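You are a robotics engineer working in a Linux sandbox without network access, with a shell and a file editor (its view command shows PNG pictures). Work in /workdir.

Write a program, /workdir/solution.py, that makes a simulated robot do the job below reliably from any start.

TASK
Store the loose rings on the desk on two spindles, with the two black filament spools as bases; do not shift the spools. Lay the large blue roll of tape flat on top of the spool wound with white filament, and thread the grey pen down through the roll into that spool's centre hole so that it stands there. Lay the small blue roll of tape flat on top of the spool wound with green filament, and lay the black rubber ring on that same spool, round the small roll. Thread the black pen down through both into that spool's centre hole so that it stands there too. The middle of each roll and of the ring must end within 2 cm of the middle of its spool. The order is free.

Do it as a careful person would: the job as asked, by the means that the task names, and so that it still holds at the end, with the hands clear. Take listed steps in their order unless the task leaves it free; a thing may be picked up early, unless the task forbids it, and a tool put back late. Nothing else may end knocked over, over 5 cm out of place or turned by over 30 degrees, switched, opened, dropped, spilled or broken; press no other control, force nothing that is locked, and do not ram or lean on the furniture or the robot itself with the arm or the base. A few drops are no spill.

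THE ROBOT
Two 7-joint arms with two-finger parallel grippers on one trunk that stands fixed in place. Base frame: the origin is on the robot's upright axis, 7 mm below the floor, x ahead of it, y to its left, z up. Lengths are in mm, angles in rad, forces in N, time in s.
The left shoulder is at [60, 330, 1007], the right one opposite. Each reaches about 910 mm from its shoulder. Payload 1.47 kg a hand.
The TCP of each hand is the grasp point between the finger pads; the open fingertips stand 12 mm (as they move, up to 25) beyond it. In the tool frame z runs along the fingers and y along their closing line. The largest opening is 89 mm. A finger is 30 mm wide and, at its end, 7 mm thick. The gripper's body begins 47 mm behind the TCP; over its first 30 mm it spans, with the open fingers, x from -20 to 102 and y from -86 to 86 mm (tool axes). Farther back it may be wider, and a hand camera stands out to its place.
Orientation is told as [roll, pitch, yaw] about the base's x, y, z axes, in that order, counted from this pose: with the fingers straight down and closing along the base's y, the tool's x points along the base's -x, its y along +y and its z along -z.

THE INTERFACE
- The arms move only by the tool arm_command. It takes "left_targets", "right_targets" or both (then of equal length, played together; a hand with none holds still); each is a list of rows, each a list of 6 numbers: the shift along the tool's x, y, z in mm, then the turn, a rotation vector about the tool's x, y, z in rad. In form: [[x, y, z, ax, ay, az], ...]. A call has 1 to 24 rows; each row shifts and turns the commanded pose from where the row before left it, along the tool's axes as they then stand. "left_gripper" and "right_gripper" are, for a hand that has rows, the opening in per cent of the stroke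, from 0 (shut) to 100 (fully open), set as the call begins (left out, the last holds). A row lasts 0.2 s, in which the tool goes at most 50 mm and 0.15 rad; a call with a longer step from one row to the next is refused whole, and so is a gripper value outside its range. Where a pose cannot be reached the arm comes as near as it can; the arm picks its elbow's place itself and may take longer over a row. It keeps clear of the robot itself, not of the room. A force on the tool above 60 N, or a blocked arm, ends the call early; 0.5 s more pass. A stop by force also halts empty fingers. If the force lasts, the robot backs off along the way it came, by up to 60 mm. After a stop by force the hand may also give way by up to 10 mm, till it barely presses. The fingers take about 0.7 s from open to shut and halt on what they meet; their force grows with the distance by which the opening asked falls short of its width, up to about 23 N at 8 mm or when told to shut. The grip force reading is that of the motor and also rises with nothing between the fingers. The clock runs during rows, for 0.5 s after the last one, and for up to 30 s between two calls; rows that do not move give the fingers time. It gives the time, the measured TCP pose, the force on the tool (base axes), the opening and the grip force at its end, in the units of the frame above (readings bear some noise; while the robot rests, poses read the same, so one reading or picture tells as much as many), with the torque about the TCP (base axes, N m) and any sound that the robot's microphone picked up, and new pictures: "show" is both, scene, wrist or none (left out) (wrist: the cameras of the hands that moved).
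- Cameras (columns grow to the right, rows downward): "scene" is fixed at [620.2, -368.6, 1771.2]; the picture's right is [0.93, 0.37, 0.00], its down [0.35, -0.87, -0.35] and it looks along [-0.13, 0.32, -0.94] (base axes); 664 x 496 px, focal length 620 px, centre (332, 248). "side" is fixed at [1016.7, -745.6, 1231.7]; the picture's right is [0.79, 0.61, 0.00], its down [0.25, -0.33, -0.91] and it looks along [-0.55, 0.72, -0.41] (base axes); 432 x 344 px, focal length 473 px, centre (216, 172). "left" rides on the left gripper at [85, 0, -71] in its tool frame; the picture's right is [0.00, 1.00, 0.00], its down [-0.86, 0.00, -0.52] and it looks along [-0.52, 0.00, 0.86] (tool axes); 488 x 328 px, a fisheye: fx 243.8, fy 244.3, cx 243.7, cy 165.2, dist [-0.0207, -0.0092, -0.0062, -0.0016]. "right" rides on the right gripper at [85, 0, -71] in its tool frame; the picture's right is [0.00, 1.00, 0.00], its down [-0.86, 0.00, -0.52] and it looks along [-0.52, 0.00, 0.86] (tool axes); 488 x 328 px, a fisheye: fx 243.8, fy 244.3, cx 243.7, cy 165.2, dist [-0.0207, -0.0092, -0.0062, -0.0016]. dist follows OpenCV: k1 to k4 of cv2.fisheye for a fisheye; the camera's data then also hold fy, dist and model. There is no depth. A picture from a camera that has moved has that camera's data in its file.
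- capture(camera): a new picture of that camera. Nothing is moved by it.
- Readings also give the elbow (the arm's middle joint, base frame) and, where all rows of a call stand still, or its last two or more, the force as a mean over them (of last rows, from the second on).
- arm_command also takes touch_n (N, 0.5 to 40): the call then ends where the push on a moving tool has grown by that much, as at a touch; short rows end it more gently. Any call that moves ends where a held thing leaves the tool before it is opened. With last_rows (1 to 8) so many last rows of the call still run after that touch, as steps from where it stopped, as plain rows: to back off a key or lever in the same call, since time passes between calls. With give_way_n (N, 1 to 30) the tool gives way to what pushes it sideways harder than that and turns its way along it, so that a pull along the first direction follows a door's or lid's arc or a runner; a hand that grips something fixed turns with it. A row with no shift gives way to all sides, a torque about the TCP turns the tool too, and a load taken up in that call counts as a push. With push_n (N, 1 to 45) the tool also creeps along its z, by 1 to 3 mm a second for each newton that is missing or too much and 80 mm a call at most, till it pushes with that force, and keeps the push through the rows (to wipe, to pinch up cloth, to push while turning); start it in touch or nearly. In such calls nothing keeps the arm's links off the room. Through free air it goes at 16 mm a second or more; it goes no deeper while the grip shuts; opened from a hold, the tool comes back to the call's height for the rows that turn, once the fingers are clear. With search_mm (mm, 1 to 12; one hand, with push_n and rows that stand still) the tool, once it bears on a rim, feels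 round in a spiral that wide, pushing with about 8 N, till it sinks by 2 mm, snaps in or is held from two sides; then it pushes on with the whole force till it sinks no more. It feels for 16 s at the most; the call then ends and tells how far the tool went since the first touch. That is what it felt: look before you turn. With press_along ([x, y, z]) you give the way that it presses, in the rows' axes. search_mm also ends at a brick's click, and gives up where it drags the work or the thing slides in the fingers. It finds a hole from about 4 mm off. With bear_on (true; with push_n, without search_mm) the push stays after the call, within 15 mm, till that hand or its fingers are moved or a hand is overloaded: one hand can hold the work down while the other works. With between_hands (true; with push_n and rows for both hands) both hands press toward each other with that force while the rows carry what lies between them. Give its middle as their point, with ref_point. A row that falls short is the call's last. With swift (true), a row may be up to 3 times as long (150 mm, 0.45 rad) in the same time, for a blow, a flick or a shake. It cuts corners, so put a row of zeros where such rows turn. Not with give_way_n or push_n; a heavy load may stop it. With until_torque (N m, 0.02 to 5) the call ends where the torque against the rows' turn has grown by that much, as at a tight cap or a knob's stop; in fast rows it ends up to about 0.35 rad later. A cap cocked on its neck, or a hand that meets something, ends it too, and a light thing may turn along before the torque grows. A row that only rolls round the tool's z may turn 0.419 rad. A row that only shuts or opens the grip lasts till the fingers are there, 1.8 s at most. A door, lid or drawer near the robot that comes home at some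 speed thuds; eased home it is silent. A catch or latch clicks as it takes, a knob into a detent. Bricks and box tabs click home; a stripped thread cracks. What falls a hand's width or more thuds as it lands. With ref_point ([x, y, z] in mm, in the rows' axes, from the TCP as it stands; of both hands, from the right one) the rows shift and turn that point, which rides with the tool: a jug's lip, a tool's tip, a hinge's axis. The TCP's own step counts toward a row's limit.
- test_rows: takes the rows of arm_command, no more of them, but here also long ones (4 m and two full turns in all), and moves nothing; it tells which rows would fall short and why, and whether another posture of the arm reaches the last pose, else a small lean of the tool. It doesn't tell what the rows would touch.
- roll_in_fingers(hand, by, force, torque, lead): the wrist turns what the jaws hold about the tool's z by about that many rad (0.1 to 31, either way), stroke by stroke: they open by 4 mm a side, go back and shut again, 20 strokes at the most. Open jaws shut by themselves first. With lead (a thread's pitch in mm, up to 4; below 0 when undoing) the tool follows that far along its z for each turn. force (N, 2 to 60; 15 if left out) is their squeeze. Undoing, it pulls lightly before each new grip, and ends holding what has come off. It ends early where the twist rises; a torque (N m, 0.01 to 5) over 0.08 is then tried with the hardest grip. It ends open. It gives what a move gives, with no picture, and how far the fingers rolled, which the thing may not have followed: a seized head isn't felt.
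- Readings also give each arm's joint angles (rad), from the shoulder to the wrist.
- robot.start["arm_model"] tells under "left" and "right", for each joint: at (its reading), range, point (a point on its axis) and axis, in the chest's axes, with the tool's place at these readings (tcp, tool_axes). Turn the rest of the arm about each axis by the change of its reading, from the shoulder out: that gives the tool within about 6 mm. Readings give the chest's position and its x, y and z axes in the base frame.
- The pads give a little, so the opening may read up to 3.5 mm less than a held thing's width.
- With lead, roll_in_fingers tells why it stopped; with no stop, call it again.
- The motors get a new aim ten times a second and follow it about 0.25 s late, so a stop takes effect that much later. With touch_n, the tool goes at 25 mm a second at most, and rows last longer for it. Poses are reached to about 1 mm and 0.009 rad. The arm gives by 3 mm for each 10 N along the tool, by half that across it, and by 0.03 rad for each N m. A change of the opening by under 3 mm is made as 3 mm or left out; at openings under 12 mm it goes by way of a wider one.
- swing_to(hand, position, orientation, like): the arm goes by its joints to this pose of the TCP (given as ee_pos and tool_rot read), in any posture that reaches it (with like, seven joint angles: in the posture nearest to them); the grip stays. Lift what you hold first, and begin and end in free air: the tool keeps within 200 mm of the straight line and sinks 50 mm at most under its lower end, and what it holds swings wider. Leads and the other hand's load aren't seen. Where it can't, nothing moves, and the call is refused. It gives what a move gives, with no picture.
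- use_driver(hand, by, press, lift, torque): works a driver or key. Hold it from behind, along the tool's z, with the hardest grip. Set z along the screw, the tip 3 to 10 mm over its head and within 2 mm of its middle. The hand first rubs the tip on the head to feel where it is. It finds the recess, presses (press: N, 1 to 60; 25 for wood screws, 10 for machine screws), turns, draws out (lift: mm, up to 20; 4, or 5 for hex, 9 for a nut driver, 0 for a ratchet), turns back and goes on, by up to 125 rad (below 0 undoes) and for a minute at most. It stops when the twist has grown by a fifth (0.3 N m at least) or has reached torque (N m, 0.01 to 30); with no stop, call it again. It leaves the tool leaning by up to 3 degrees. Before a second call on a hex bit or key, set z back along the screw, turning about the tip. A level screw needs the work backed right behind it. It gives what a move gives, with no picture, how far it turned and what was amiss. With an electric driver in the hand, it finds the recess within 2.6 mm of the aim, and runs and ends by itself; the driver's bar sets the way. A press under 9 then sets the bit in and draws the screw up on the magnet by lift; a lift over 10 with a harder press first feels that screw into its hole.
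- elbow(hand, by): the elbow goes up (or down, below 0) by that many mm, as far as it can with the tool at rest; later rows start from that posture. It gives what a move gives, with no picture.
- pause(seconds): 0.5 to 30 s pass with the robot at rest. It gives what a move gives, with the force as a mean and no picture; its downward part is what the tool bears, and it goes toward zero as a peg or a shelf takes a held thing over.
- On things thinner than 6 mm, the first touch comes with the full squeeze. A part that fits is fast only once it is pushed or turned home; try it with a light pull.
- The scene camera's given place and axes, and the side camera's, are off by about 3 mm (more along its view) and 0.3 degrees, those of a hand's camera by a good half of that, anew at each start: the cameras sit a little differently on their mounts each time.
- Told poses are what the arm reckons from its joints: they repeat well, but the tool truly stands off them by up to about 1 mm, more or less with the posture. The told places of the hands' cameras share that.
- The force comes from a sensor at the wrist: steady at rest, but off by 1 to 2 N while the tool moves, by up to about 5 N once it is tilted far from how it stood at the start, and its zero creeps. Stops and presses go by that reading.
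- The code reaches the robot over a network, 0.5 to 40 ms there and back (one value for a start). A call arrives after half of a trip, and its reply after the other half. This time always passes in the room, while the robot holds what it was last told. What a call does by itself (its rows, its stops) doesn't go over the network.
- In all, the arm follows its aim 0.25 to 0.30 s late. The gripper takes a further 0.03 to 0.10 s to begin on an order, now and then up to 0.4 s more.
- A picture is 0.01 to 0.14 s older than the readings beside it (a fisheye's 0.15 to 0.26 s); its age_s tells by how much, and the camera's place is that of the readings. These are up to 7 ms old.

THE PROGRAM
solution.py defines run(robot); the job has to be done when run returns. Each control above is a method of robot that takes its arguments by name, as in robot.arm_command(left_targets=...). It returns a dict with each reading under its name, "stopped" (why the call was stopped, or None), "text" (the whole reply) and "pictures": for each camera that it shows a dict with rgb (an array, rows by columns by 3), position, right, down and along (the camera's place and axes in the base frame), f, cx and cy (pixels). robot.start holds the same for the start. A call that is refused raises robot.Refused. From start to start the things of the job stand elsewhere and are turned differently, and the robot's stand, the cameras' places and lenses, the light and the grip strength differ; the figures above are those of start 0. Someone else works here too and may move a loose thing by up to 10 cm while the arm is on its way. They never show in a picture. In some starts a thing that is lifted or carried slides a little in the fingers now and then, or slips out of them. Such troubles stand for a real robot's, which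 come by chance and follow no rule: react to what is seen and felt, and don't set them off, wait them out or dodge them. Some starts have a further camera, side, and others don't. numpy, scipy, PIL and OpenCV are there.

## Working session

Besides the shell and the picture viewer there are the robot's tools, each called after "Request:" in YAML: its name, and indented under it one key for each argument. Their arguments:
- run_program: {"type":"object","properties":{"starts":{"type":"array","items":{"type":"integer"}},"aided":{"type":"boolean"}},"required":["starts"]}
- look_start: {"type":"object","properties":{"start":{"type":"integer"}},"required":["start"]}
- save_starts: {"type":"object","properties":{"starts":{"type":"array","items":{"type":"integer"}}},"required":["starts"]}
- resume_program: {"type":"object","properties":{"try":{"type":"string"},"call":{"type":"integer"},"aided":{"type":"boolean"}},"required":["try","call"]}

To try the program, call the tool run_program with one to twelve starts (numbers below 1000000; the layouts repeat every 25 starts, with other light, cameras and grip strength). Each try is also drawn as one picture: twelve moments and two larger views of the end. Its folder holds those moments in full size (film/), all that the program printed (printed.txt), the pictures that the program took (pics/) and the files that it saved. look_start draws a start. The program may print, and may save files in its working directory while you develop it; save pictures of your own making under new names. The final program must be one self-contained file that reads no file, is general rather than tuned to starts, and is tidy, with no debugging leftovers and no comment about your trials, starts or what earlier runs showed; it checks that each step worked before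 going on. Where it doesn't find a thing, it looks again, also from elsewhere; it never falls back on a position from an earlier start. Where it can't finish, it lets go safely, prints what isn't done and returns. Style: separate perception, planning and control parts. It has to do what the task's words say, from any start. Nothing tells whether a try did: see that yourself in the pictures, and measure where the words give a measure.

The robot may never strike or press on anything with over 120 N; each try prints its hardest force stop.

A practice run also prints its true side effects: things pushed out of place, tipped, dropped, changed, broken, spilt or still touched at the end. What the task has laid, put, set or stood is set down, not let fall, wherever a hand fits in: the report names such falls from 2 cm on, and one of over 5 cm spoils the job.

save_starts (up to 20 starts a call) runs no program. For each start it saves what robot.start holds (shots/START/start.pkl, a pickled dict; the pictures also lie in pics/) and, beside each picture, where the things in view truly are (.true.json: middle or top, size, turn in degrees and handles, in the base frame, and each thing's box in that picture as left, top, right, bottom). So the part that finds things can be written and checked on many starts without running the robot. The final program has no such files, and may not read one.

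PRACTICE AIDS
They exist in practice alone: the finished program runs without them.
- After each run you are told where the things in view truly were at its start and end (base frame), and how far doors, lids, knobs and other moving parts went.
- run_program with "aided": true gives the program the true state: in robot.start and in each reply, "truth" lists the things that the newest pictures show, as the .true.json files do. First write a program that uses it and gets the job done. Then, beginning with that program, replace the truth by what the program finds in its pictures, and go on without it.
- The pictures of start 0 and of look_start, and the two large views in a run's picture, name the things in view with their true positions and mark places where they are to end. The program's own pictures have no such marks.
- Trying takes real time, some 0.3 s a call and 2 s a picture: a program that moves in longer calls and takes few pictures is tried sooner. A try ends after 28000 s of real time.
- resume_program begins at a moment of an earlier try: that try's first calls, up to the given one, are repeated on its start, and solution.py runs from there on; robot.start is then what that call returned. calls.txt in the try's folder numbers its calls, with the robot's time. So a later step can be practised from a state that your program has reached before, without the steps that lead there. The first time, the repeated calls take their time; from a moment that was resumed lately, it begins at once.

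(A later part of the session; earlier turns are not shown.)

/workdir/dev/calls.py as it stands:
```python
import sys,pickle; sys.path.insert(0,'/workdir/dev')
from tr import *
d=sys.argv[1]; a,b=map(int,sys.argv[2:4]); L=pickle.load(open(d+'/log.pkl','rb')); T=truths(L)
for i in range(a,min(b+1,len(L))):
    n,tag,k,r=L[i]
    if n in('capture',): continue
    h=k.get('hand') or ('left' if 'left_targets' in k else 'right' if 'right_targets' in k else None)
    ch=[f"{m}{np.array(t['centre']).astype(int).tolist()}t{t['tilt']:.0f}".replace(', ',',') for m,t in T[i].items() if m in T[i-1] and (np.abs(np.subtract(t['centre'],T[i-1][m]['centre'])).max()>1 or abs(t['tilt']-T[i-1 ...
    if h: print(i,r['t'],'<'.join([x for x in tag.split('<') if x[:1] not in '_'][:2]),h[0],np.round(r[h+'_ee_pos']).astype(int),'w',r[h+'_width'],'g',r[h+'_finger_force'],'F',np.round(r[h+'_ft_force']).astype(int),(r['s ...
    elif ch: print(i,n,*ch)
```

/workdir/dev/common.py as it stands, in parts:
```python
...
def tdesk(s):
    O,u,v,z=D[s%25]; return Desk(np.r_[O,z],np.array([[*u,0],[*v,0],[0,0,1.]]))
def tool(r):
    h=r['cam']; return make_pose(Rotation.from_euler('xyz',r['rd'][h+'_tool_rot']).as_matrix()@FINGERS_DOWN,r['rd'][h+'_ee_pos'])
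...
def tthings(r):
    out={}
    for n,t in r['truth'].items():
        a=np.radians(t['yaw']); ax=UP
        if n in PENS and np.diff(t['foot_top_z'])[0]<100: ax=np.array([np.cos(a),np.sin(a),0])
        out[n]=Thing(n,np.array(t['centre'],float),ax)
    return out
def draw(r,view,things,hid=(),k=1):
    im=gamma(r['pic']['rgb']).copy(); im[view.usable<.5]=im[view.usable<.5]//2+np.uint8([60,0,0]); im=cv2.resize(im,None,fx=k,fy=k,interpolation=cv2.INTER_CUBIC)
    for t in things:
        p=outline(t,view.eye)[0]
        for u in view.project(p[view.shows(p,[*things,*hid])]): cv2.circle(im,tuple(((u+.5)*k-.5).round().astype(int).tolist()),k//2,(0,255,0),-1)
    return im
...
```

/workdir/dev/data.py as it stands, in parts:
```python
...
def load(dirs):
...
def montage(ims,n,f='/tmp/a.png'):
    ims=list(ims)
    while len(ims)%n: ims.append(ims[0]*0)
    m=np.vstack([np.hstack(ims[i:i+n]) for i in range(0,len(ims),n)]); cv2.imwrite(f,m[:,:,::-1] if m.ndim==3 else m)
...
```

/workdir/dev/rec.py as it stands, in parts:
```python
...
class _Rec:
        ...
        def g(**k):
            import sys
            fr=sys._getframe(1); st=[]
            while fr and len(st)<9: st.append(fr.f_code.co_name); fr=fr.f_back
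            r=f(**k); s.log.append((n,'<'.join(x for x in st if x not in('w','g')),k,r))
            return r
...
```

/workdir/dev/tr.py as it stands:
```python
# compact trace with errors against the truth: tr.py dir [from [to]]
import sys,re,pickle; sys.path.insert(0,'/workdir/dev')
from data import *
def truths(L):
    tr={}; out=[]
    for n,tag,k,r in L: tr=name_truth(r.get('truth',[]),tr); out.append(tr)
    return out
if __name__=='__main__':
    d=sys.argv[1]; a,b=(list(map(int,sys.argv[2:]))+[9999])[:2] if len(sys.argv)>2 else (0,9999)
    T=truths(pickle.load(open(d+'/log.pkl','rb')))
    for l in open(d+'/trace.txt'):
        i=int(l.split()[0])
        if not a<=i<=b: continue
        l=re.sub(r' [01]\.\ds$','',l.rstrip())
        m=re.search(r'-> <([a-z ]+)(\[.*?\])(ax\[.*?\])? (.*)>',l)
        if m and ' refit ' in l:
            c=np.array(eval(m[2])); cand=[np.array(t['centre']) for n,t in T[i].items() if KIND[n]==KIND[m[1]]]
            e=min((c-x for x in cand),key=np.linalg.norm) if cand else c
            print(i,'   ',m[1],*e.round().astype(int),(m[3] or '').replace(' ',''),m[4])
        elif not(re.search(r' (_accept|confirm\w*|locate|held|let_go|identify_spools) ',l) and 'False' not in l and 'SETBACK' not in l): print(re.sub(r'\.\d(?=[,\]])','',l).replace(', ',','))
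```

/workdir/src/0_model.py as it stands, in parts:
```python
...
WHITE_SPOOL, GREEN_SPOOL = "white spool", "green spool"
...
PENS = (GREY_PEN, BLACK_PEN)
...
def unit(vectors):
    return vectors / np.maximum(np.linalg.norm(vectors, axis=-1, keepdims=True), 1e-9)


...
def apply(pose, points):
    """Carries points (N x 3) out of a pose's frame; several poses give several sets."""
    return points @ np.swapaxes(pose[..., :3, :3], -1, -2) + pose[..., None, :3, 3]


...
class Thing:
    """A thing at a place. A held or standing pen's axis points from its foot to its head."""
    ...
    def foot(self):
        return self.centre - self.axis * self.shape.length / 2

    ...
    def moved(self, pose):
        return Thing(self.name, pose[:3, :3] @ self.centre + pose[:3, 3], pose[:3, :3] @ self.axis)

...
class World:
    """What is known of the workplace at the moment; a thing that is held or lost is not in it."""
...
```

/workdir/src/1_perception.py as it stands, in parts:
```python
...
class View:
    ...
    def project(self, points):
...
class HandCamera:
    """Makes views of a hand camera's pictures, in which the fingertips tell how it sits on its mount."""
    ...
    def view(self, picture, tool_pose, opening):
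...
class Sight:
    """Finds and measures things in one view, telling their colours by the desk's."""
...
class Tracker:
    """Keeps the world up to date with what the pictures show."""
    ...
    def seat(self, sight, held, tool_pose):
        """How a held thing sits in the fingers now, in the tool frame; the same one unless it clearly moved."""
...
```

Request:
run_program:
  starts: [75,76,77,78,79,80,81,82,85,87,88,89]
  aided: true

```text
start 75: the program ran to its end; ended at 241 s after 174 calls; force stops 0; side effects: none; picture: runs/029_start75/film.png
truly, at the start (base frame, mm): masking tape middle [593.0, 108.0, 759.0], turned -46.0 degrees; filament spool middle [566.0, -79.0, 767.0], turned 43.0 degrees; pen middle [386.0, -115.0, 751.0], turned -10.0 degrees; insulating tape middle [475.0, 51.0, 756.0], turned 142.0 degrees; filament spool middle [660.0, -221.0, 767.0], turned 41.0 degrees; ball stand middle [812.0, -123.0, 757.0], turned -49.0 degrees; pen middle [513.0, -321.0, 751.0], turned 169.0 degrees
truly, at the end (base frame, mm): masking tape middle [565.0, -78.0, 799.0], turned -56.0 degrees; filament spool middle [566.0, -79.0, 767.0], turned 43.0 degrees; pen middle [565.0, -77.0, 817.0], turned 149.0 degrees; insulating tape middle [660.0, -220.0, 796.0], turned 112.0 degrees; filament spool middle [660.0, -221.0, 767.0], turned 41.0 degrees; ball stand middle [651.0, -217.0, 797.0], turned -140.0 degrees; pen middle [657.0, -220.0, 817.0], turned 170.0 degrees; flannel shirt middle [409.0, 576.0, 1446.0], turned -49.0 degrees
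truly, parts that move: keyboard one key slides from 0 (shut) to 3 (open) mm: -0 at the start, -0 to -0 on the way, -0 at the end; keyboard letter q key slides from 0 (shut) to 3 (open) mm: -0 at the start, -0 to -0 on the way, -0 at the end; keyboard esc key slides from 0 (shut) to 3 (open) mm: -0 at the start, -0 to -0 on the way, -0 at the end; keyboard letter a key slides from 0 (shut) to 3 (open) mm: -0 at the start, -0 to -0 on the way, -0 at the end; keyboard letter z key slides from 0 (shut) to 3 (open) mm: -0 at the start, -0 to -0 on the way, -0 at the end; keyboard two key slides from 0 (shut) to 3 (open) mm: -0 at the start, -0 to -0 on the way, -0 at the end; keyboard letter w key slides from 0 (shut) to 3 (open) mm: -0 at the start, -0 to -0 on the way, -0 at the end; keyboard letter s key slides from 0 (shut) to 3 (open) mm: -0 at the start, -0 to -0 on the way, -0 at the end

start 76: the program ran to its end; ended at 416 s after 289 calls; force stops 0; side effects: none; picture: runs/029_start76/film.png
truly, at the start (base frame, mm): masking tape middle [299.0, 668.0, 756.0], turned 85.0 degrees; filament spool middle [489.0, 411.0, 764.0], turned -168.0 degrees; pen middle [352.0, 308.0, 748.0], turned 118.0 degrees; insulating tape middle [306.0, 540.0, 753.0], turned -99.0 degrees; filament spool middle [649.0, 394.0, 764.0], turned 1.0 degrees; ball stand middle [646.0, 604.0, 754.0], turned 1.0 degrees; pen middle [566.0, 291.0, 748.0], turned -171.0 degrees; rubber stress toy middle [510.0, 662.0, 770.0], turned 1.0 degrees
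truly, at the end (base frame, mm): masking tape middle [489.0, 410.0, 796.0], turned 45.0 degrees; filament spool middle [489.0, 411.0, 764.0], turned -168.0 degrees; pen middle [490.0, 413.0, 814.0], turned 16.0 degrees; insulating tape middle [649.0, 393.0, 793.0], turned -134.0 degrees; filament spool middle [649.0, 394.0, 764.0], turned 1.0 degrees; ball stand middle [641.0, 395.0, 794.0], turned -23.0 degrees; pen middle [650.0, 393.0, 814.0], turned 89.0 degrees; flannel shirt middle [-147.0, 752.0, 1443.0], turned 0.0 degrees
truly, parts that move: keyboard one key slides from 0 (shut) to 3 (open) mm: -0 at the start, -0 to -0 on the way, -0 at the end; keyboard letter q key slides from 0 (shut) to 3 (open) mm: -0 at the start, -0 to -0 on the way, -0 at the end; keyboard letter a key slides from 0 (shut) to 3 (open) mm: -0 at the start, -0 to -0 on the way, -0 at the end; keyboard esc key slides from 0 (shut) to 3 (open) mm: -0 at the start, -0 to -0 on the way, -0 at the end; keyboard two key slides from 0 (shut) to 3 (open) mm: -0 at the start, -0 to -0 on the way, -0 at the end; keyboard letter z key slides from 0 (shut) to 3 (open) mm: -0 at the start, -0 to -0 on the way, -0 at the end; keyboard letter w key slides from 0 (shut) to 3 (open) mm: -0 at the start, -0 to -0 on the way, -0 at the end; keyboard letter s key slides from 0 (shut) to 3 (open) mm: -0 at the start, -0 to -0 on the way, -0 at the end
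Setback: the black pen slipped.
Setback: the black pen slipped.

start 77: the program ran to its end; ended at 239 s after 176 calls; force stops 0; side effects: none; picture: runs/029_start77/film.png
truly, at the start (base frame, mm): masking tape middle [653.0, 148.0, 758.0], turned -94.0 degrees; filament spool middle [621.0, -76.0, 765.0], turned 48.0 degrees; pen middle [443.0, -73.0, 750.0], turned 54.0 degrees; insulating tape middle [574.0, 43.0, 755.0], turned -134.0 degrees; filament spool middle [668.0, -276.0, 765.0], turned 104.0 degrees; ball stand middle [832.0, -142.0, 755.0], turned -152.0 degrees; pen middle [536.0, -409.0, 750.0], turned -87.0 degrees; keyboard esc key middle [666.0, -445.0, 760.0], slid to -0.0 (shut 0.0, open 3.0); flannel shirt middle [437.0, 551.0, 1445.0], turned -52.0 degrees; keyboard letter z key middle [690.0, -443.0, 760.0], slid to -0.0 (shut 0.0, open 3.0); keyboard letter a key middle [701.0, -425.0, 760.0], slid to -0.0 (shut 0.0, open 3.0); keyboard letter q key middle [714.0, -409.0, 760.0], slid to -0.0 (shut 0.0, open 3.0); keyboard one key middle [725.0, -392.0, 760.0], slid to -0.0 (shut 0.0, open 3.0); keyboard letter x key middle [701.0, -459.0, 760.0], slid to -0.0 (shut 0.0, open 3.0); keyboard letter s key middle [713.0, -441.0, 760.0], slid to -0.0 (shut 0.0, open 3.0); keyboard letter w key middle [725.0, -425.0, 760.0], slid to -0.0 (shut 0.0, open 3.0)
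truly, at the end (base frame, mm): masking tape middle [619.0, -75.0, 798.0], turned -112.0 degrees; filament spool middle [621.0, -76.0, 765.0], turned 48.0 degrees; pen middle [622.0, -76.0, 815.0], turned -160.0 degrees; insulating tape middle [665.0, -276.0, 795.0], turned -164.0 degrees; filament spool middle [668.0, -276.0, 765.0], turned 104.0 degrees; ball stand middle [660.0, -278.0, 795.0], turned 157.0 degrees; pen middle [666.0, -276.0, 815.0], turned -50.0 degrees; flannel shirt middle [437.0, 551.0, 1445.0], turned -52.0 degrees
truly, parts that move: keyboard esc key slides from 0 (shut) to 3 (open) mm: -0 at the start, -0 to -0 on the way, -0 at the end; keyboard letter z key slides from 0 (shut) to 3 (open) mm: -0 at the start, -0 to -0 on the way, -0 at the end; keyboard letter a key slides from 0 (shut) to 3 (open) mm: -0 at the start, -0 to -0 on the way, -0 at the end; keyboard letter q key slides from 0 (shut) to 3 (open) mm: -0 at the start, -0 to -0 on the way, -0 at the end; keyboard one key slides from 0 (shut) to 3 (open) mm: -0 at the start, -0 to -0 on the way, -0 at the end; keyboard letter x key slides from 0 (shut) to 3 (open) mm: -0 at the start, -0 to -0 on the way, -0 at the end; keyboard letter s key slides from 0 (shut) to 3 (open) mm: -0 at the start, -0 to -0 on the way, -0 at the end; keyboard letter w key slides from 0 (shut) to 3 (open) mm: -0 at the start, -0 to -0 on the way, -0 at the end

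start 78: the program ran to its end; ended at 450 s after 312 calls; force stops 0; side effects: none; picture: runs/029_start78/film.png
truly, at the start (base frame, mm): masking tape middle [614.0, 327.0, 750.0], turned 141.0 degrees; filament spool middle [586.0, 24.0, 757.0], turned -41.0 degrees; pen middle [375.0, -11.0, 742.0], turned -122.0 degrees; insulating tape middle [499.0, 177.0, 747.0], turned 15.0 degrees; filament spool middle [588.0, -201.0, 757.0], turned 45.0 degrees; ball stand middle [806.0, 18.0, 747.0], turned -41.0 degrees; pen middle [368.0, 56.0, 742.0], turned 42.0 degrees; rubber stress toy middle [743.0, 152.0, 763.0], turned -41.0 degrees; keyboard esc key middle [724.0, -279.0, 752.0], slid to -0.0 (shut 0.0, open 3.0)
truly, at the end (base frame, mm): masking tape middle [584.0, 24.0, 790.0], turned 111.0 degrees; filament spool middle [586.0, 24.0, 757.0], turned -41.0 degrees; pen middle [585.0, 24.0, 807.0], turned -164.0 degrees; insulating tape middle [585.0, -198.0, 787.0], turned -22.0 degrees; filament spool middle [586.0, -199.0, 757.0], turned 43.0 degrees; ball stand middle [593.0, -197.0, 787.0], turned -78.0 degrees; pen middle [585.0, -199.0, 807.0], turned 138.0 degrees; flannel shirt middle [312.0, 656.0, 1437.0], turned -41.0 degrees
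truly, parts that move: keyboard esc key slides from 0 (shut) to 3 (open) mm: -0 at the start, -0 to -0 on the way, -0 at the end; keyboard one key slides from 0 (shut) to 3 (open) mm: -0 at the start, -0 to -0 on the way, -0 at the end; keyboard letter q key slides from 0 (shut) to 3 (open) mm: -0 at the start, -0 to -0 on the way, -0 at the end; keyboard letter a key slides from 0 (shut) to 3 (open) mm: -0 at the start, -0 to -0 on the way, -0 at the end; keyboard two key slides from 0 (shut) to 3 (open) mm: -0 at the start, -0 to -0 on the way, -0 at the end; keyboard letter z key slides from 0 (shut) to 3 (open) mm: -0 at the start, -0 to -0 on the way, -0 at the end; keyboard letter w key slides from 0 (shut) to 3 (open) mm: -0 at the start, -0 to -0 on the way, -0 at the end; keyboard letter s key slides from 0 (shut) to 3 (open) mm: -0 at the start, -0 to -0 on the way, -0 at the end
Setback: the rubber ring did not go down to its place.
Setback: the left arm did not get through: it fell short.
Setback: the black pen slipped.
Setback: the black pen slipped.

start 79: the program ran to its end; ended at 297 s after 195 calls; force stops 0; side effects: none; picture: runs/029_start79/film.png
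truly, at the start (base frame, mm): masking tape middle [626.0, 230.0, 750.0], turned -39.0 degrees; filament spool middle [595.0, -17.0, 758.0], turned -128.0 degrees; pen middle [466.0, 13.0, 742.0], turned 72.0 degrees; insulating tape middle [564.0, 125.0, 747.0], turned 47.0 degrees; filament spool middle [674.0, -135.0, 758.0], turned 140.0 degrees; ball stand middle [822.0, 38.0, 748.0], turned -43.0 degrees; pen middle [583.0, -192.0, 742.0], turned -27.0 degrees; flannel shirt middle [296.0, 634.0, 1437.0], turned -39.0 degrees; keyboard esc key middle [743.0, -284.0, 753.0], slid to -0.0 (shut 0.0, open 3.0); keyboard letter z key middle [766.0, -277.0, 753.0], slid to -0.0 (shut 0.0, open 3.0); keyboard letter a key middle [773.0, -258.0, 753.0], slid to -0.0 (shut 0.0, open 3.0); keyboard letter q key middle [782.0, -239.0, 753.0], slid to -0.0 (shut 0.0, open 3.0); keyboard letter x key middle [780.0, -290.0, 753.0], slid to -0.0 (shut 0.0, open 3.0); keyboard one key middle [789.0, -219.0, 753.0], slid to -0.0 (shut 0.0, open 3.0); keyboard letter s key middle [787.0, -271.0, 753.0], slid to -0.0 (shut 0.0, open 3.0); keyboard letter w key middle [796.0, -252.0, 753.0], slid to -0.0 (shut 0.0, open 3.0)
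truly, at the end (base frame, mm): masking tape middle [594.0, -19.0, 790.0], turned -66.0 degrees; filament spool middle [595.0, -17.0, 758.0], turned -128.0 degrees; pen middle [596.0, -15.0, 808.0], turned 30.0 degrees; insulating tape middle [676.0, -134.0, 787.0], turned 23.0 degrees; filament spool middle [674.0, -135.0, 758.0], turned 140.0 degrees; ball stand middle [666.0, -136.0, 788.0], turned -54.0 degrees; pen middle [674.0, -133.0, 808.0], turned -150.0 degrees; flannel shirt middle [296.0, 634.0, 1437.0], turned -39.0 degrees
truly, parts that move: keyboard esc key slides from 0 (shut) to 3 (open) mm: -0 at the start, -0 to -0 on the way, -0 at the end; keyboard letter z key slides from 0 (shut) to 3 (open) mm: -0 at the start, -0 to -0 on the way, -0 at the end; keyboard letter a key slides from 0 (shut) to 3 (open) mm: -0 at the start, -0 to -0 on the way, -0 at the end; keyboard letter q key slides from 0 (shut) to 3 (open) mm: -0 at the start, -0 to -0 on the way, -0 at the end; keyboard letter x key slides from 0 (shut) to 3 (open) mm: -0 at the start, -0 to -0 on the way, -0 at the end; keyboard one key slides from 0 (shut) to 3 (open) mm: -0 at the start, -0 to -0 on the way, -0 at the end; keyboard letter s key slides from 0 (shut) to 3 (open) mm: -0 at the start, -0 to -0 on the way, -0 at the end; keyboard letter w key slides from 0 (shut) to 3 (open) mm: -0 at the start, -0 to -0 on the way, -0 at the end

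start 80: the program ran to its end; ended at 247 s after 173 calls; force stops 0; side effects: none; picture: runs/029_start80/film.png
truly, at the start (base frame, mm): masking tape middle [588.0, 158.0, 753.0], turned -114.0 degrees; filament spool middle [586.0, -67.0, 761.0], turned -46.0 degrees; pen middle [383.0, -65.0, 745.0], turned 170.0 degrees; insulating tape middle [459.0, 64.0, 750.0], turned 142.0 degrees; filament spool middle [581.0, -334.0, 761.0], turned -27.0 degrees; ball stand middle [786.0, -87.0, 751.0], turned 42.0 degrees; pen middle [514.0, -161.0, 745.0], turned 107.0 degrees
truly, at the end (base frame, mm): masking tape middle [585.0, -67.0, 793.0], turned -137.0 degrees; filament spool middle [586.0, -67.0, 761.0], turned -46.0 degrees; pen middle [586.0, -66.0, 811.0], turned -140.0 degrees; insulating tape middle [581.0, -333.0, 790.0], turned 92.0 degrees; filament spool middle [581.0, -334.0, 761.0], turned -27.0 degrees; ball stand middle [576.0, -328.0, 791.0], turned -32.0 degrees; pen middle [581.0, -333.0, 811.0], turned 170.0 degrees; flannel shirt middle [369.0, 587.0, 1440.0], turned -46.0 degrees
truly, parts that move: keyboard one key slides from 0 (shut) to 3 (open) mm: -0 at the start, -0 to -0 on the way, -0 at the end; keyboard letter q key slides from 0 (shut) to 3 (open) mm: -0 at the start, -0 to -0 on the way, -0 at the end; keyboard letter a key slides from 0 (shut) to 3 (open) mm: -0 at the start, -0 to -0 on the way, -0 at the end; keyboard esc key slides from 0 (shut) to 3 (open) mm: -0 at the start, -0 to -0 on the way, -0 at the end; keyboard two key slides from 0 (shut) to 3 (open) mm: -0 at the start, -0 to -0 on the way, -0 at the end; keyboard letter z key slides from 0 (shut) to 3 (open) mm: -0 at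 the start, -0 to -0 on the way, -0 at the end; keyboard letter w key slides from 0 (shut) to 3 (open) mm: -0 at the start, -0 to -0 on the way, -0 at the end; keyboard letter s key slides from 0 (shut) to 3 (open) mm: -0 at the start, -0 to -0 on the way, -0 at the end

start 81: the program ran to its end; ended at 241 s after 170 calls; force stops 0; side effects: none; picture: runs/029_start81/film.png
truly, at the start (base frame, mm): masking tape middle [664.0, 289.0, 746.0], turned -168.0 degrees; filament spool middle [616.0, 72.0, 753.0], turned 54.0 degrees; pen middle [327.0, 4.0, 738.0], turned -70.0 degrees; insulating tape middle [498.0, 147.0, 743.0], turned 21.0 degrees; filament spool middle [668.0, -126.0, 753.0], turned -102.0 degrees; ball stand middle [816.0, 61.0, 743.0], turned -39.0 degrees; pen middle [471.0, -22.0, 738.0], turned 32.0 degrees; rubber stress toy middle [750.0, 193.0, 759.0], turned -39.0 degrees; keyboard esc key middle [742.0, -238.0, 748.0], slid to -0.0 (shut 0.0, open 3.0)
truly, at the end (base frame, mm): masking tape middle [615.0, 72.0, 786.0], turned 167.0 degrees; filament spool middle [616.0, 72.0, 753.0], turned 54.0 degrees; pen middle [617.0, 72.0, 803.0], turned 161.0 degrees; insulating tape middle [668.0, -126.0, 783.0], turned -13.0 degrees; filament spool middle [668.0, -126.0, 753.0], turned -102.0 degrees; ball stand middle [659.0, -128.0, 783.0], turned -50.0 degrees; pen middle [667.0, -127.0, 803.0], turned 100.0 degrees; flannel shirt middle [305.0, 685.0, 1433.0], turned -40.0 degrees
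truly, parts that move: keyboard esc key slides from 0 (shut) to 3 (open) mm: -0 at the start, -0 to -0 on the way, -0 at the end; keyboard one key slides from 0 (shut) to 3 (open) mm: -0 at the start, -0 to -0 on the way, -0 at the end; keyboard letter q key slides from 0 (shut) to 3 (open) mm: -0 at the start, -0 to -0 on the way, -0 at the end; keyboard letter a key slides from 0 (shut) to 3 (open) mm: -0 at the start, -0 to -0 on the way, -0 at the end; keyboard two key slides from 0 (shut) to 3 (open) mm: -0 at the start, -0 to -0 on the way, -0 at the end; keyboard letter w key slides from 0 (shut) to 3 (open) mm: -0 at the start, -0 to -0 on the way, -0 at the end; keyboard letter z key slides from 0 (shut) to 3 (open) mm: -0 at the start, -0 to -0 on the way, -0 at the end; keyboard letter s key slides from 0 (shut) to 3 (open) mm: -0 at the start, -0 to -0 on the way, -0 at the end

start 82: the program ran to its end; ended at 236 s after 172 calls; force stops 0; side effects: none; picture: runs/029_start82/film.png
truly, at the start (base frame, mm): masking tape middle [691.0, 175.0, 756.0], turned -46.0 degrees; filament spool middle [567.0, -61.0, 764.0], turned 55.0 degrees; pen middle [436.0, 30.0, 748.0], turned -133.0 degrees; insulating tape middle [527.0, 158.0, 753.0], turned 155.0 degrees; filament spool middle [620.0, -245.0, 764.0], turned -76.0 degrees; ball stand middle [806.0, -70.0, 754.0], turned -49.0 degrees; pen middle [423.0, -212.0, 748.0], turned 128.0 degrees; flannel shirt middle [408.0, 631.0, 1443.0], turned -49.0 degrees; keyboard esc key middle [683.0, -352.0, 759.0], slid to -0.0 (shut 0.0, open 3.0); keyboard letter z key middle [707.0, -350.0, 759.0], slid to -0.0 (shut 0.0, open 3.0); keyboard letter a key middle [718.0,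 -331.0, 759.0], slid to -0.0 (shut 0.0, open 3.0)
truly, at the end (base frame, mm): masking tape middle [564.0, -61.0, 796.0], turned -65.0 degrees; filament spool middle [567.0, -61.0, 764.0], turned 55.0 degrees; pen middle [565.0, -62.0, 814.0], turned 20.0 degrees; insulating tape middle [620.0, -245.0, 793.0], turned 110.0 degrees; filament spool middle [620.0, -245.0, 764.0], turned -76.0 degrees; ball stand middle [611.0, -245.0, 794.0], turned -119.0 degrees; pen middle [619.0, -245.0, 814.0], turned -145.0 degrees; flannel shirt middle [408.0, 631.0, 1443.0], turned -49.0 degrees
truly, parts that move: keyboard esc key slides from 0 (shut) to 3 (open) mm: -0 at the start, -0 to -0 on the way, -0 at the end; keyboard letter z key slides from 0 (shut) to 3 (open) mm: -0 at the start, -0 to -0 on the way, -0 at the end; keyboard letter a key slides from 0 (shut) to 3 (open) mm: -0 at the start, -0 to -0 on the way, -0 at the end; keyboard letter q key slides from 0 (shut) to 3 (open) mm: -0 at the start, -0 to -0 on the way, -0 at the end; keyboard one key slides from 0 (shut) to 3 (open) mm: -0 at the start, -0 to -0 on the way, -0 at the end; keyboard letter s key slides from 0 (shut) to 3 (open) mm: -0 at the start, -0 to -0 on the way, -0 at the end; keyboard letter x key slides from 0 (shut) to 3 (open) mm: -0 at the start, -0 to -0 on the way, -0 at the end; keyboard letter w key slides from 0 (shut) to 3 (open) mm: -0 at the start, -0 to -0 on the way, -0 at the end

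start 85: the program ran to its end; ended at 258 s after 185 calls; force stops 0; side effects: none; picture: runs/029_start85/film.png
truly, at the start (base frame, mm): masking tape middle [694.0, 261.0, 759.0], turned 127.0 degrees; filament spool middle [635.0, 73.0, 767.0], turned -121.0 degrees; pen middle [443.0, 37.0, 751.0], turned -146.0 degrees; insulating tape middle [529.0, 182.0, 756.0], turned -166.0 degrees; filament spool middle [718.0, -102.0, 767.0], turned -119.0 degrees; ball stand middle [827.0, 30.0, 757.0], turned -39.0 degrees; pen middle [547.0, -104.0, 751.0], turned 30.0 degrees; flannel shirt middle [313.0, 652.0, 1446.0], turned -39.0 degrees
truly, at the end (base frame, mm): masking tape middle [634.0, 70.0, 799.0], turned 105.0 degrees; filament spool middle [635.0, 73.0, 767.0], turned -121.0 degrees; pen middle [635.0, 73.0, 817.0], turned -80.0 degrees; insulating tape middle [716.0, -101.0, 796.0], turned 159.0 degrees; filament spool middle [718.0, -102.0, 767.0], turned -119.0 degrees; ball stand middle [722.0, -96.0, 797.0], turned -74.0 degrees; pen middle [718.0, -102.0, 817.0], turned 71.0 degrees; flannel shirt middle [313.0, 652.0, 1446.0], turned -39.0 degrees
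truly, parts that move: keyboard one key slides from 0 (shut) to 3 (open) mm: -0 at the start, -0 to -0 on the way, -0 at the end; keyboard letter q key slides from 0 (shut) to 3 (open) mm: -0 at the start, -0 to -0 on the way, -0 at the end; keyboard two key slides from 0 (shut) to 3 (open) mm: -0 at the start, -0 to -0 on the way, -0 at the end; keyboard letter a key slides from 0 (shut) to 3 (open) mm: -0 at the start, -0 to -0 on the way, -0 at the end; keyboard letter w key slides from 0 (shut) to 3 (open) mm: -0 at the start, -0 to -0 on the way, -0 at the end; keyboard esc key slides from 0 (shut) to 3 (open) mm: -0 at the start, -0 to -0 on the way, -0 at the end; keyboard letter z key slides from 0 (shut) to 3 (open) mm: -0 at the start, -0 to -0 on the way, -0 at the end; keyboard three key slides from 0 (shut) to 3 (open) mm: -0 at the start, -0 to -0 on the way, -0 at the end

start 87: the program ran to its end; ended at 265 s after 181 calls; force stops 0; side effects: none; picture: runs/029_start87/film.png
truly, at the start (base frame, mm): masking tape middle [737.0, 252.0, 750.0], turned 12.0 degrees; filament spool middle [654.0, 59.0, 757.0], turned 34.0 degrees; pen middle [419.0, 39.0, 742.0], turned -103.0 degrees; insulating tape middle [552.0, 199.0, 747.0], turned 82.0 degrees; filament spool middle [665.0, -230.0, 757.0], turned 138.0 degrees; ball stand middle [813.0, -42.0, 747.0], turned 34.0 degrees; pen middle [531.0, -86.0, 742.0], turned 2.0 degrees; flannel shirt middle [418.0, 672.0, 1437.0], turned -46.0 degrees
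truly, at the end (base frame, mm): masking tape middle [652.0, 60.0, 790.0], turned -4.0 degrees; filament spool middle [654.0, 59.0, 757.0], turned 34.0 degrees; pen middle [654.0, 60.0, 807.0], turned 82.0 degrees; insulating tape middle [663.0, -230.0, 787.0], turned 48.0 degrees; filament spool middle [665.0, -230.0, 757.0], turned 138.0 degrees; ball stand middle [657.0, -234.0, 787.0], turned -21.0 degrees; pen middle [663.0, -229.0, 807.0], turned 176.0 degrees; flannel shirt middle [418.0, 672.0, 1437.0], turned -46.0 degrees
truly, parts that move: keyboard one key slides from 0 (shut) to 3 (open) mm: -0 at the start, -0 to -0 on the way, -0 at the end; keyboard esc key slides from 0 (shut) to 3 (open) mm: -0 at the start, -0 to -0 on the way, -0 at the end; keyboard letter q key slides from 0 (shut) to 3 (open) mm: -0 at the start, -0 to -0 on the way, -0 at the end; keyboard letter a key slides from 0 (shut) to 3 (open) mm: -0 at the start, -0 to -0 on the way, -0 at the end; keyboard letter z key slides from 0 (shut) to 3 (open) mm: -0 at the start, -0 to -0 on the way, -0 at the end; keyboard two key slides from 0 (shut) to 3 (open) mm: -0 at the start, -0 to -0 on the way, -0 at the end; keyboard letter w key slides from 0 (shut) to 3 (open) mm: -0 at the start, -0 to -0 on the way, -0 at the end; keyboard letter s key slides from 0 (shut) to 3 (open) mm: -0 at the start, -0 to -0 on the way, -0 at the end
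Setback: the black pen is not seen where it was set down.

start 88: the program ran to its end; ended at 245 s after 177 calls; force stops 0; side effects: none; picture: runs/029_start88/film.png
truly, at the start (base frame, mm): masking tape middle [634.0, 30.0, 756.0], turned -92.0 degrees; filament spool middle [513.0, -133.0, 763.0], turned 137.0 degrees; pen middle [519.0, 77.0, 748.0], turned -151.0 degrees; insulating tape middle [375.0, -76.0, 753.0], turned -32.0 degrees; filament spool middle [644.0, -322.0, 763.0], turned 87.0 degrees; ball stand middle [792.0, -194.0, 753.0], turned 52.0 degrees; pen middle [447.0, -243.0, 748.0], turned -78.0 degrees; flannel shirt middle [427.0, 552.0, 1443.0], turned -49.0 degrees; keyboard esc key middle [710.0, -430.0, 758.0], slid to -0.0 (shut 0.0, open 3.0); keyboard letter z key middle [734.0, -427.0, 758.0], slid to -0.0 (shut 0.0, open 3.0); keyboard letter a key middle [744.0, -409.0, 758.0], slid to -0.0 (shut 0.0, open 3.0); keyboard letter x key middle [746.0, -442.0, 758.0], slid to -0.0 (shut 0.0, open 3.0); keyboard letter q key middle [756.0, -392.0, 758.0], slid to -0.0 (shut 0.0, open 3.0); keyboard letter s key middle [757.0, -424.0, 758.0], slid to -0.0 (shut 0.0, open 3.0); checked shirt middle [242.0, 775.0, 1422.0], turned -49.0 degrees; keyboard one key middle [767.0, -374.0, 758.0], slid to -0.0 (shut 0.0, open 3.0)
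truly, at the end (base frame, mm): masking tape middle [511.0, -133.0, 796.0], turned -106.0 degrees; filament spool middle [513.0, -133.0, 763.0], turned 137.0 degrees; pen middle [510.0, -160.0, 804.0], turned -99.0 degrees; insulating tape middle [644.0, -321.0, 793.0], turned -66.0 degrees; filament spool middle [644.0, -322.0, 763.0], turned 87.0 degrees; ball stand middle [639.0, -327.0, 793.0], turned 57.0 degrees; pen middle [644.0, -322.0, 813.0], turned -120.0 degrees; flannel shirt middle [427.0, 552.0, 1443.0], turned -49.0 degrees
truly, parts that move: keyboard esc key slides from 0 (shut) to 3 (open) mm: -0 at the start, -0 to -0 on the way, -0 at the end; keyboard letter z key slides from 0 (shut) to 3 (open) mm: -0 at the start, -0 to -0 on the way, -0 at the end; keyboard letter a key slides from 0 (shut) to 3 (open) mm: -0 at the start, -0 to -0 on the way, -0 at the end; keyboard letter x key slides from 0 (shut) to 3 (open) mm: -0 at the start, -0 to -0 on the way, -0 at the end; keyboard letter q key slides from 0 (shut) to 3 (open) mm: -0 at the start, -0 to -0 on the way, -0 at the end; keyboard letter s key slides from 0 (shut) to 3 (open) mm: -0 at the start, -0 to -0 on the way, -0 at the end; keyboard one key slides from 0 (shut) to 3 (open) mm: -0 at the start, -0 to -0 on the way, -0 at the end; keyboard letter w key slides from 0 (shut) to 3 (open) mm: -0 at the start, -0 to -0 on the way, -0 at the end

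start 89: the program ran to its end; ended at 265 s after 190 calls; force stops 0; side effects: none; picture: runs/029_start89/film.png
truly, at the start (base frame, mm): masking tape middle [678.0, 235.0, 751.0], turned -24.0 degrees; filament spool middle [488.0, 155.0, 759.0], turned -25.0 degrees; pen middle [379.0, -26.0, 743.0], turned -135.0 degrees; insulating tape middle [368.0, 55.0, 748.0], turned 65.0 degrees; filament spool middle [573.0, -111.0, 759.0], turned -96.0 degrees; ball stand middle [809.0, 4.0, 749.0], turned -146.0 degrees; pen middle [469.0, -227.0, 743.0], turned -58.0 degrees; flannel shirt middle [315.0, 640.0, 1438.0], turned -43.0 degrees; keyboard esc key middle [694.0, -308.0, 754.0], slid to -0.0 (shut 0.0, open 3.0); keyboard letter z key middle [717.0, -303.0, 754.0], slid to -0.0 (shut 0.0, open 3.0); keyboard letter a key middle [726.0, -284.0, 754.0], slid to -0.0 (shut 0.0, open 3.0); keyboard letter q key middle [736.0, -266.0, 754.0], slid to -0.0 (shut 0.0, open 3.0); keyboard one key middle [744.0, -247.0, 754.0], slid to -0.0 (shut 0.0, open 3.0); keyboard letter x key middle [731.0, -317.0, 754.0], slid to -0.0 (shut 0.0, open 3.0); keyboard letter s key middle [739.0, -298.0, 754.0], slid to -0.0 (shut 0.0, open 3.0); keyboard letter w key middle [749.0, -280.0, 754.0], slid to -0.0 (shut 0.0, open 3.0)
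truly, at the end (base frame, mm): masking tape middle [488.0, 155.0, 791.0], turned -39.0 degrees; filament spool middle [488.0, 155.0, 759.0], turned -25.0 degrees; pen middle [488.0, 155.0, 809.0], turned 121.0 degrees; insulating tape middle [573.0, -111.0, 788.0], turned 40.0 degrees; filament spool middle [573.0, -111.0, 759.0], turned -96.0 degrees; ball stand middle [581.0, -110.0, 789.0], turned 75.0 degrees; pen middle [575.0, -110.0, 809.0], turned -40.0 degrees; flannel shirt middle [315.0, 640.0, 1438.0], turned -43.0 degrees
truly, parts that move: keyboard esc key slides from 0 (shut) to 3 (open) mm: -0 at the start, -0 to -0 on the way, -0 at the end; keyboard letter z key slides from 0 (shut) to 3 (open) mm: -0 at the start, -0 to -0 on the way, -0 at the end; keyboard letter a key slides from 0 (shut) to 3 (open) mm: -0 at the start, -0 to -0 on the way, -0 at the end; keyboard letter q key slides from 0 (shut) to 3 (open) mm: -0 at the start, -0 to -0 on the way, -0 at the end; keyboard one key slides from 0 (shut) to 3 (open) mm: -0 at the start, -0 to -0 on the way, -0 at the end; keyboard letter x key slides from 0 (shut) to 3 (open) mm: -0 at the start, -0 to -0 on the way, -0 at the end; keyboard letter s key slides from 0 (shut) to 3 (open) mm: -0 at the start, -0 to -0 on the way, -0 at the end; keyboard letter w key slides from 0 (shut) to 3 (open) mm: -0 at the start, -0 to -0 on the way, -0 at the end
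```

```bash
cd /workdir; python3 dev/res.py runs/029_*; python3 dev/wob.py runs/029_start{88,87,75,76}; cat dev/wob.py; n=$(grep -n "put_down.*grey" runs/029_start88/trace.txt | head -1 | cut -d: -f1); sed -n "$((n-9)),\$p" runs/029_start88/trace.txt | grep -v -E 'refit|_accept' | cut -c1-170; python3 dev/calls.py runs/029_start88 152 168 | cut -c1-200
```

```text
029_start75 175 1 10 1 3 2 sp 0 0 | repick 0 relower 0 around 0 unconf [] | 
029_start76 290 1 8 1 1 2 sp 0 0 | repick 2 relower 0 around 6 unconf [('166', 'black')] | black pen slipped. black pen slipped. 
029_start77 177 3 8 2 2 1 sp 0 0 | repick 1 relower 0 around 0 unconf [] | 
029_start78 313 1 7 2 1 1 sp 0 3 | repick 2 relower 3 around 9 unconf [('14', 'black'), ('193', 'black'), ('243', 'grey')] | rubber ring did not go down to its place. left arm did not get through: it fell short. black pen slipped. black pen slipped. 
029_start79 196 2 8 2 2 2 sp 0 0 | repick 0 relower 0 around 6 unconf [] | 
029_start80 174 1 8 1 1 1 sp 0 0 | repick 0 relower 0 around 0 unconf [] | 
029_start81 171 0 9 1 1 1 sp 0 0 | repick 0 relower 0 around 0 unconf [] | 
029_start82 173 0 9 3 1 2 sp 0 0 | repick 0 relower 0 around 0 unconf [] | 
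029_start85 186 2 7 3 0 0 sp 0 0 | repick 2 relower 0 around 0 unconf [('17', 'small')] | 
029_start87 182 2 9 2 2 1 sp 0 0 | repick 0 relower 0 around 0 unconf [('129', 'black')] | black pen is not seen where it was set down. 
029_start88 178 1 7 2 0 27 sp 0 0 | repick 0 relower 2 around 0 unconf [('13', 'black')] | 
029_start89 191 0 8 0 2 0 sp 0 0 | repick 2 relower 0 around 0 unconf [('76', 'large')] | 
029_start88 b dF [-0.1  0.1  0.5] dp [0. 0. 0.] t 90 -1,1 0,0 0,0 0,0 0,0
029_start88 g dF [ 0.2 -0.4  0.3] dp [ 0.   0.  -0.1] t 83 22,2 22,2 22,2 22,2 22,2
029_start87 b dF [-0.1  0.1  0.2] dp [-0.4  0.  -0.3] t 90 0,-1 0,0 0,0 0,0 0,0
029_start87 g dF [0.2 0.  0.6] dp [0.  0.1 0. ] t 90 0,0 0,0 0,0 0,0 0,0
029_start75 b dF [0.  0.2 1.2] dp [0. 0. 0.] t 90 0,0 0,1 -1,-4 -1,-4 -1,-4
029_start75 g dF [-0.2 -0.3  0.7] dp [0.1 0.  0. ] t 90 -1,1 -1,1 -1,1 -1,1 -1,1
029_start76 b dF [0.2 0.  0.5] dp [ 0.   0.  -0.1] t 90 -1,0 -1,0 -1,0 -1,0 -1,0
029_start76 g dF [0.2 0.  0.5] dp [0. 0. 0.] t 91 2,-1 2,-1 2,-1 2,-1 2,-1
import sys; sys.path.insert(0,'/workdir/dev')
from tr import *
from scipy.spatial.transform import Rotation as Ro
for d in sys.argv[1:]:
    if not os.path.exists(d+'/log.pkl'): continue
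    L=pickle.load(open(d+'/log.pkl','rb')); T=truths(L)
    for i,(n,tag,k,r) in enumerate(L):
        if 'set_opening<release<put_down' in tag and 'release' not in L[i-1][1]:
            h='left' if 'left_targets' in k else 'right'; r0=L[i-1][3]
            if r0[h+'_width']>12: continue
            p=min(('grey pen','black pen'),key=lambda n:np.linalg.norm(np.subtract(T[i][n]['centre'],r[h+'_ee_pos'])))
            if np.diff(T[i][p]['foot_top_z'])[0]<100: continue
            M=Ro.from_euler('xyz',r[h+'_tool_rot']).as_matrix(); y=M[:,1]; x=np.cross(y,[0,0,1]); c=np.array(T[i-1][p]['centre'])
            t=T[i-1][p]
            print(d[5:],p[0],'dF',np.subtract(r0[h+'_ft_force'],r[h+'_ft_force']).round(1),'dp',np.subtract(r[h+'_ee_pos'],r0[h+'_ee_pos']).round(1),'t',t['tilt'],*['%d,%d'%tuple((np.array([x,y])@(T[j][p]['centre']-c)).round()) for j in range(i,i+5)])
146  seat [grey pen[17.5, -0.0, 51.8]ax[-0.71, 0.0, -0.71]] -> grey pen[11.4, -0.4, 53.4]ax[-0.62, 0.0, -0.78] 0.0s
146  seat [grey pen[17.5, -0.0, 51.8]ax[-0.71, 0.0, -0.71]] -> grey pen[11.4, -0.4, 53.4]ax[-0.62, 0.0, -0.78] 0.0s
152   confirm_stack [white spool] -> <white spool[512.1, -134.4, 763.8] v1.79 e0.96 c0.98> 0.1s
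155   lower [] -> False 0.0s
158   lower [] -> False 0.0s
162   lower [] -> True 0.0s
168    spindle_length [white spool[512.5, -133.5, 763.8]] -> 57.69 0.1s
168   confirm [grey pen] -> True 0.1s
168  put_down [grey pen[512.5, -133.5, 813.8]] -> None 0.3s
168 store [grey pen] -> None 1.5s
168 let_go [] -> None 0.0s
173  confirm_stack [white spool] -> <white spool[512.1, -133.2, 763.8] v2.42 e0.79 c0.98> 0.1s
173  confirm [large roll] -> True 0.1s
173   spindle_length [white spool[512.5, -133.5, 763.8]] -> 54.02 0.1s
173  confirm [grey pen] -> True 0.1s
176  confirm_stack [green spool] -> <green spool[643.7, -321.2, 763.8] v3.19 e0.77 c0.97> 0.2s
176  confirm [small roll] -> True 0.1s
176  confirm [rubber ring] -> True 0.1s
176   spindle_length [green spool[643.8, -321.3, 763.8]] -> 15.08 0.1s
176  confirm [black pen] -> True 0.1s
176 survey [] -> None 0.8s
176 let_go [] -> None 0.0s
153 203.8 glide<lower l [ 517 -109  948] w 10.4 g 18.1 F [0 0 0] 
154 207.8 feel<lower l [ 517 -110  904] w 10.4 g 18.1 F [0 0 0] row 17 : the force on the tool changed by a grey pen[514,-129,853]t83
155 209.2 glide<lower l [ 517 -109  948] w 10.4 g 17.4 F [0 0 0]  grey pen[514,-128,897]t83
156 210.3 glide<lower l [ 519 -101  947] w 10.4 g 17.9 F [0 0 0]  grey pen[515,-120,896]t83
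157 214.2 feel<lower l [ 519 -101  905] w 10.4 g 17.9 F [0 0 0] row 17 : the force on the tool changed by a grey pen[516,-119,853]t83
158 215.6 glide<lower l [ 519 -100  947] w 10.4 g 18.4 F [0 0 0]  grey pen[515,-119,896]t83
159 216.7 glide<lower l [ 515 -118  947] w 10.4 g 17.7 F [0 0 0]  grey pen[512,-137,896]t83
160 222.1 feel<lower l [ 515 -119  877] w 10.4 g 18.1 F [0 0 0]  grey pen[512,-137,826]t83
161 223.2 feel<lower l [ 515 -119  868] w 10.4 g 17.6 F [0 0 0]  grey pen[512,-137,817]t83
162 225.0 feel<lower l [ 515 -119  865] w 10.4 g 18.2 F [0 0 0] row 6 : the force on the tool changed by as grey pen[512,-138,813]t83
163 226.2 set_opening<release l [ 515 -119  865] w 13.3 g 0.0 F [0 0 0]  grey pen[510,-160,804]t53
165 229.4 set_opening<release l [ 515 -119  865] w 25.9 g 0.2 F [0 0 0] 
166 231.9 glide<release l [525 -67 966] w 25.9 g 0.1 F [0 0 0] 
```

```bash
cd /workdir && ls dev; cat > dev/t_seat3.py <<'E'
# pen seats: measured against true
import sys,re; sys.path.insert(0,'/workdir/dev')
from common import *
def collect(dirs):
    out=[]
    for d in dirs:
        if not os.path.exists(d+'/log.pkl') or not os.path.exists(d+'/trace.txt'): continue
        R=load([d]); C={r['i']:r for r in R}; done=set()
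        for i,n,c,a in re.findall(r'(\d+) +seat \[(\w+ pen)(\[.*?\])ax(\[.*?\])\]',open(d+'/trace.txt').read()):
            i=int(i)
            if i in done or i not in C or n not in C[i]['truth']: continue
            done.add(i); r=C[i]; cam=HandCamera()
            for x in [x for x in R if x['cam']==r['cam'] and x['i']<i][-5:]: cam.view(x['pic'],tool(x),x['rd'][x['cam']+'_width'])
            nxt=[x for x in R if x['i']>i][:1]
            out.append(dict(r=r,n=n,c=np.array(eval(c)),a=unit(np.array(eval(a))),off=cam.offsets,nxt=nxt[0] if nxt and 'look<put_down' in nxt[0]['tag'] else None))
    return out
if __name__=='__main__':
    pickle.dump(collect(sys.argv[2:]),open(sys.argv[1],'wb'))
E
export OMP_NUM_THREADS=1; (python3 dev/t_seat3.py /tmp/s1.pkl runs/02[89]_* runs/02[0-2]_* & python3 dev/t_seat3.py /tmp/s2.pkl runs/02[3-7]_* runs/01[89]_*; wait); cat > dev/t_seat4.py <<'E'
import sys,re; sys.path.insert(0,'/workdir/dev')
from common import *
S=pickle.load(open('/tmp/s1.pkl','rb'))+pickle.load(open('/tmp/s2.pkl','rb')); ims=[]; E=[]
for k in S:
    r=k['r']; n=k['n']; T=tthings(r); d=tdesk(r['s']); d.corner[2]=T[WHITE_SPOOL].foot[2]; P=tool(r)
    n=min(PENS,key=lambda m:np.linalg.norm(T[m].centre-P[:3,3]))
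    cam=HandCamera(); cam.offsets=list(k['off']); v=cam.view(r['pic'],P,r['rd'][r['cam']+'_width']); s=Sight(v,d)
    K=Tracker(World(d,{m:t for m,t in T.items() if m!=n})); h=Thing(n,k['c'],k['a'])
    if not h.moved(P).is_upright_pen: continue
    tc=apply(np.linalg.inv(P),T[n].centre[None])[0]; side=np.cross([0,1,0],h.axis)
    try: g=K.seat(s,h,P)
    except Slip: print(r['dir'],r['i'],'SLIP',(tc-h.centre).round()); continue
    t=np.array([side,h.axis])@(tc-h.centre); m=np.array([side,h.axis])@(g.centre-h.centre); E.append(m-t)
    if g is not h or np.abs(t).max()>2.5: print(r['dir'][5:],r['i'],n,'true',t.round(1),r['truth'][n]['tilt'],'meas',m.round(1),'BAD'*int(abs(m[0]-t[0])>2.5))
    if abs(m[0]-t[0])>2.5 or len(sys.argv)>1 and str(r['s']) in sys.argv:
        x,y=v.project(h.moved(P).foot).astype(int); im=draw(r,v,[g.moved(P)],(),5); ims+=[im[(y-20)*5:(y+50)*5,(x-20)*5:(x+20)*5],draw(r,v,[],(),5)[(y-20)*5:(y+50)*5,(x-20)*5:(x+20)*5]]
print(len(E),np.std(E,0))
if ims: montage(ims[:24],8)
E
python3 dev/t_seat4.py
```

```text
base.py
build.sh
calls.py
camoff.pkl
common.py
data.py
desk.pkl
drop.py
e1.py
e2.py
e3.py
e4.py
e5.py
e6.py
e7.py
e8.py
ed.py
fake.py
kin0.py
moves.py
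par.json
penlog.py
rec.py
res.py
room0.py
set1.pkl
stand.py
stubjob.py
t_cal.py
t_cal2.py
t_desk.py
t_light.py
t_oval.py
t_perch.py
t_pin.py
t_pin2.py
t_plan.py
t_pseat.py
t_ring.py
t_scene.py
t_seat.py
t_spin.py
t_stand.py
t_wood.py
t_wrist.py
tr.py
v.py
wob.py
028_start58 139 black pen true [-0.5 -1.4] 90 meas [1.2 0.6] 
028_start59 136 black pen true [0.6 0.8] 90 meas [1.2 0.6] 
028_start59 176 black pen true [4.  0.1] 90 meas [1.8 0.7] 
029_start75 147 grey pen true [0.4 2.3] 90 meas [1.4 0.7] 
029_start76 262 grey pen true [0.5 1.3] 91 meas [1.3 0.6] 
029_start79 168 grey pen true [-0.3  1.2] 90 meas [1.6 0.8] 
029_start88 114 black pen true [ 1.  -0.3] 90 meas [1.2 0.6] 
029_start89 163 grey pen true [ -0.8 -14.1] 91 meas [-1.7 -0.9] 
021_start12 109 black pen true [3.9 0.3] 94 meas [3.3 1.8] 
021_start12 183 grey pen true [1.5 1.2] 92 meas [2.1 1.1] 
021_start14 110 black pen true [0.3 0.1] 92 meas [1.8 1. ] 
021_start14 144 black pen true [0.4 1.6] 89 meas [1.7 0.7] 
021_start8 109 black pen true [3.  1.5] 92 meas [2.2 1.4] 
021_start9 122 black pen true [0.7 1.7] 90 meas [1.4 0.7] 
021_start9 153 grey pen true [0.8 1.9] 90 meas [1.3 0.7] 
023_start27 65 black pen true [1.5 1.4] 92 meas [2.5 1.3] 
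024_start50 195 black pen true [0.5 1. ] 91 meas [1.7 0.9] 
024_start51 267 grey pen true [1.  0.8] 90 meas [1.2 0.6] 
024_start53 154 black pen true [1.7 0.3] 91 meas [1.2 0.6] 
024_start54 148 black pen true [0.9 1.5] 91 meas [1.2 0.6] 
runs/024_start54 217 SLIP [-37.  -0. -33.]
024_start54 258 grey pen true [ 0.9 43.9] 89 meas [5.8 3.3] BAD
024_start54 409 grey pen true [13.6 -8. ] 111 meas [11.3  4.7] 
024_start55 107 black pen true [-0.3  1.9] 90 meas [1.3 0.8] 
027_start50 371 black pen true [4.7 0.5] 89 meas [1.7 0.9] BAD
027_start51 322 grey pen true [-1.   0.7] 91 meas [1.4 0.6] 
027_start52 289 black pen true [3.8 2.6] 89 meas [2.1 1.1] 
027_start52 367 grey pen true [3.3 0.7] 91 meas [1.6 0.9] 
027_start56 195 black pen true [ 0.2 -0.2] 91 meas [5.4 2.5] BAD
027_start56 369 grey pen true [0.7 1.8] 90 meas [2.  1.1] 
027_start56 536 black pen true [0.6 0.7] 90 meas [1.6 0.8] 
018_start1 181 black pen true [ 1.7 -1. ] 89 meas [1.2 0.6] 
018_start3 158 grey pen true [0.4 1.8] 90 meas [1.4 0.7] 
018_start6 118 black pen true [0.8 1.9] 90 meas [1.2 0.6] 
018_start6 149 grey pen true [0.1 2.9] 90 meas [1.9 1. ] 
99 [1.27126332 4.5552785 ]Traceback (most recent call last):
  File "/workdir/dev/t_seat4.py", line 18, in <module>
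    if ims: montage(ims[:24],8)
            ~~~~~~~^^^^^^^^^^^^
  File "/workdir/dev/data.py", line 27, in montage
    m=np.vstack([np.hstack(ims[i:i+n]) for i in range(0,len(ims),n)]); cv2.imwrite(f,m[:,:,::-1] if m.ndim==3 else m)
                 ~~~~~~~~~^^^^^^^^^^^^
    return _nx.concatenate(arrs, 1, dtype=dtype, casting=casting)
           ~~~~~~~~~~~~~~~^^^^^^^^^^^^^^^^^^^^^^^^^^^^^^^^^^^^^^^
ValueError: all the input array dimensions except for the concatenation axis must match exactly, but along dimension 0, the array at index 0 has size 350 and the array at index 4 has size 0
```

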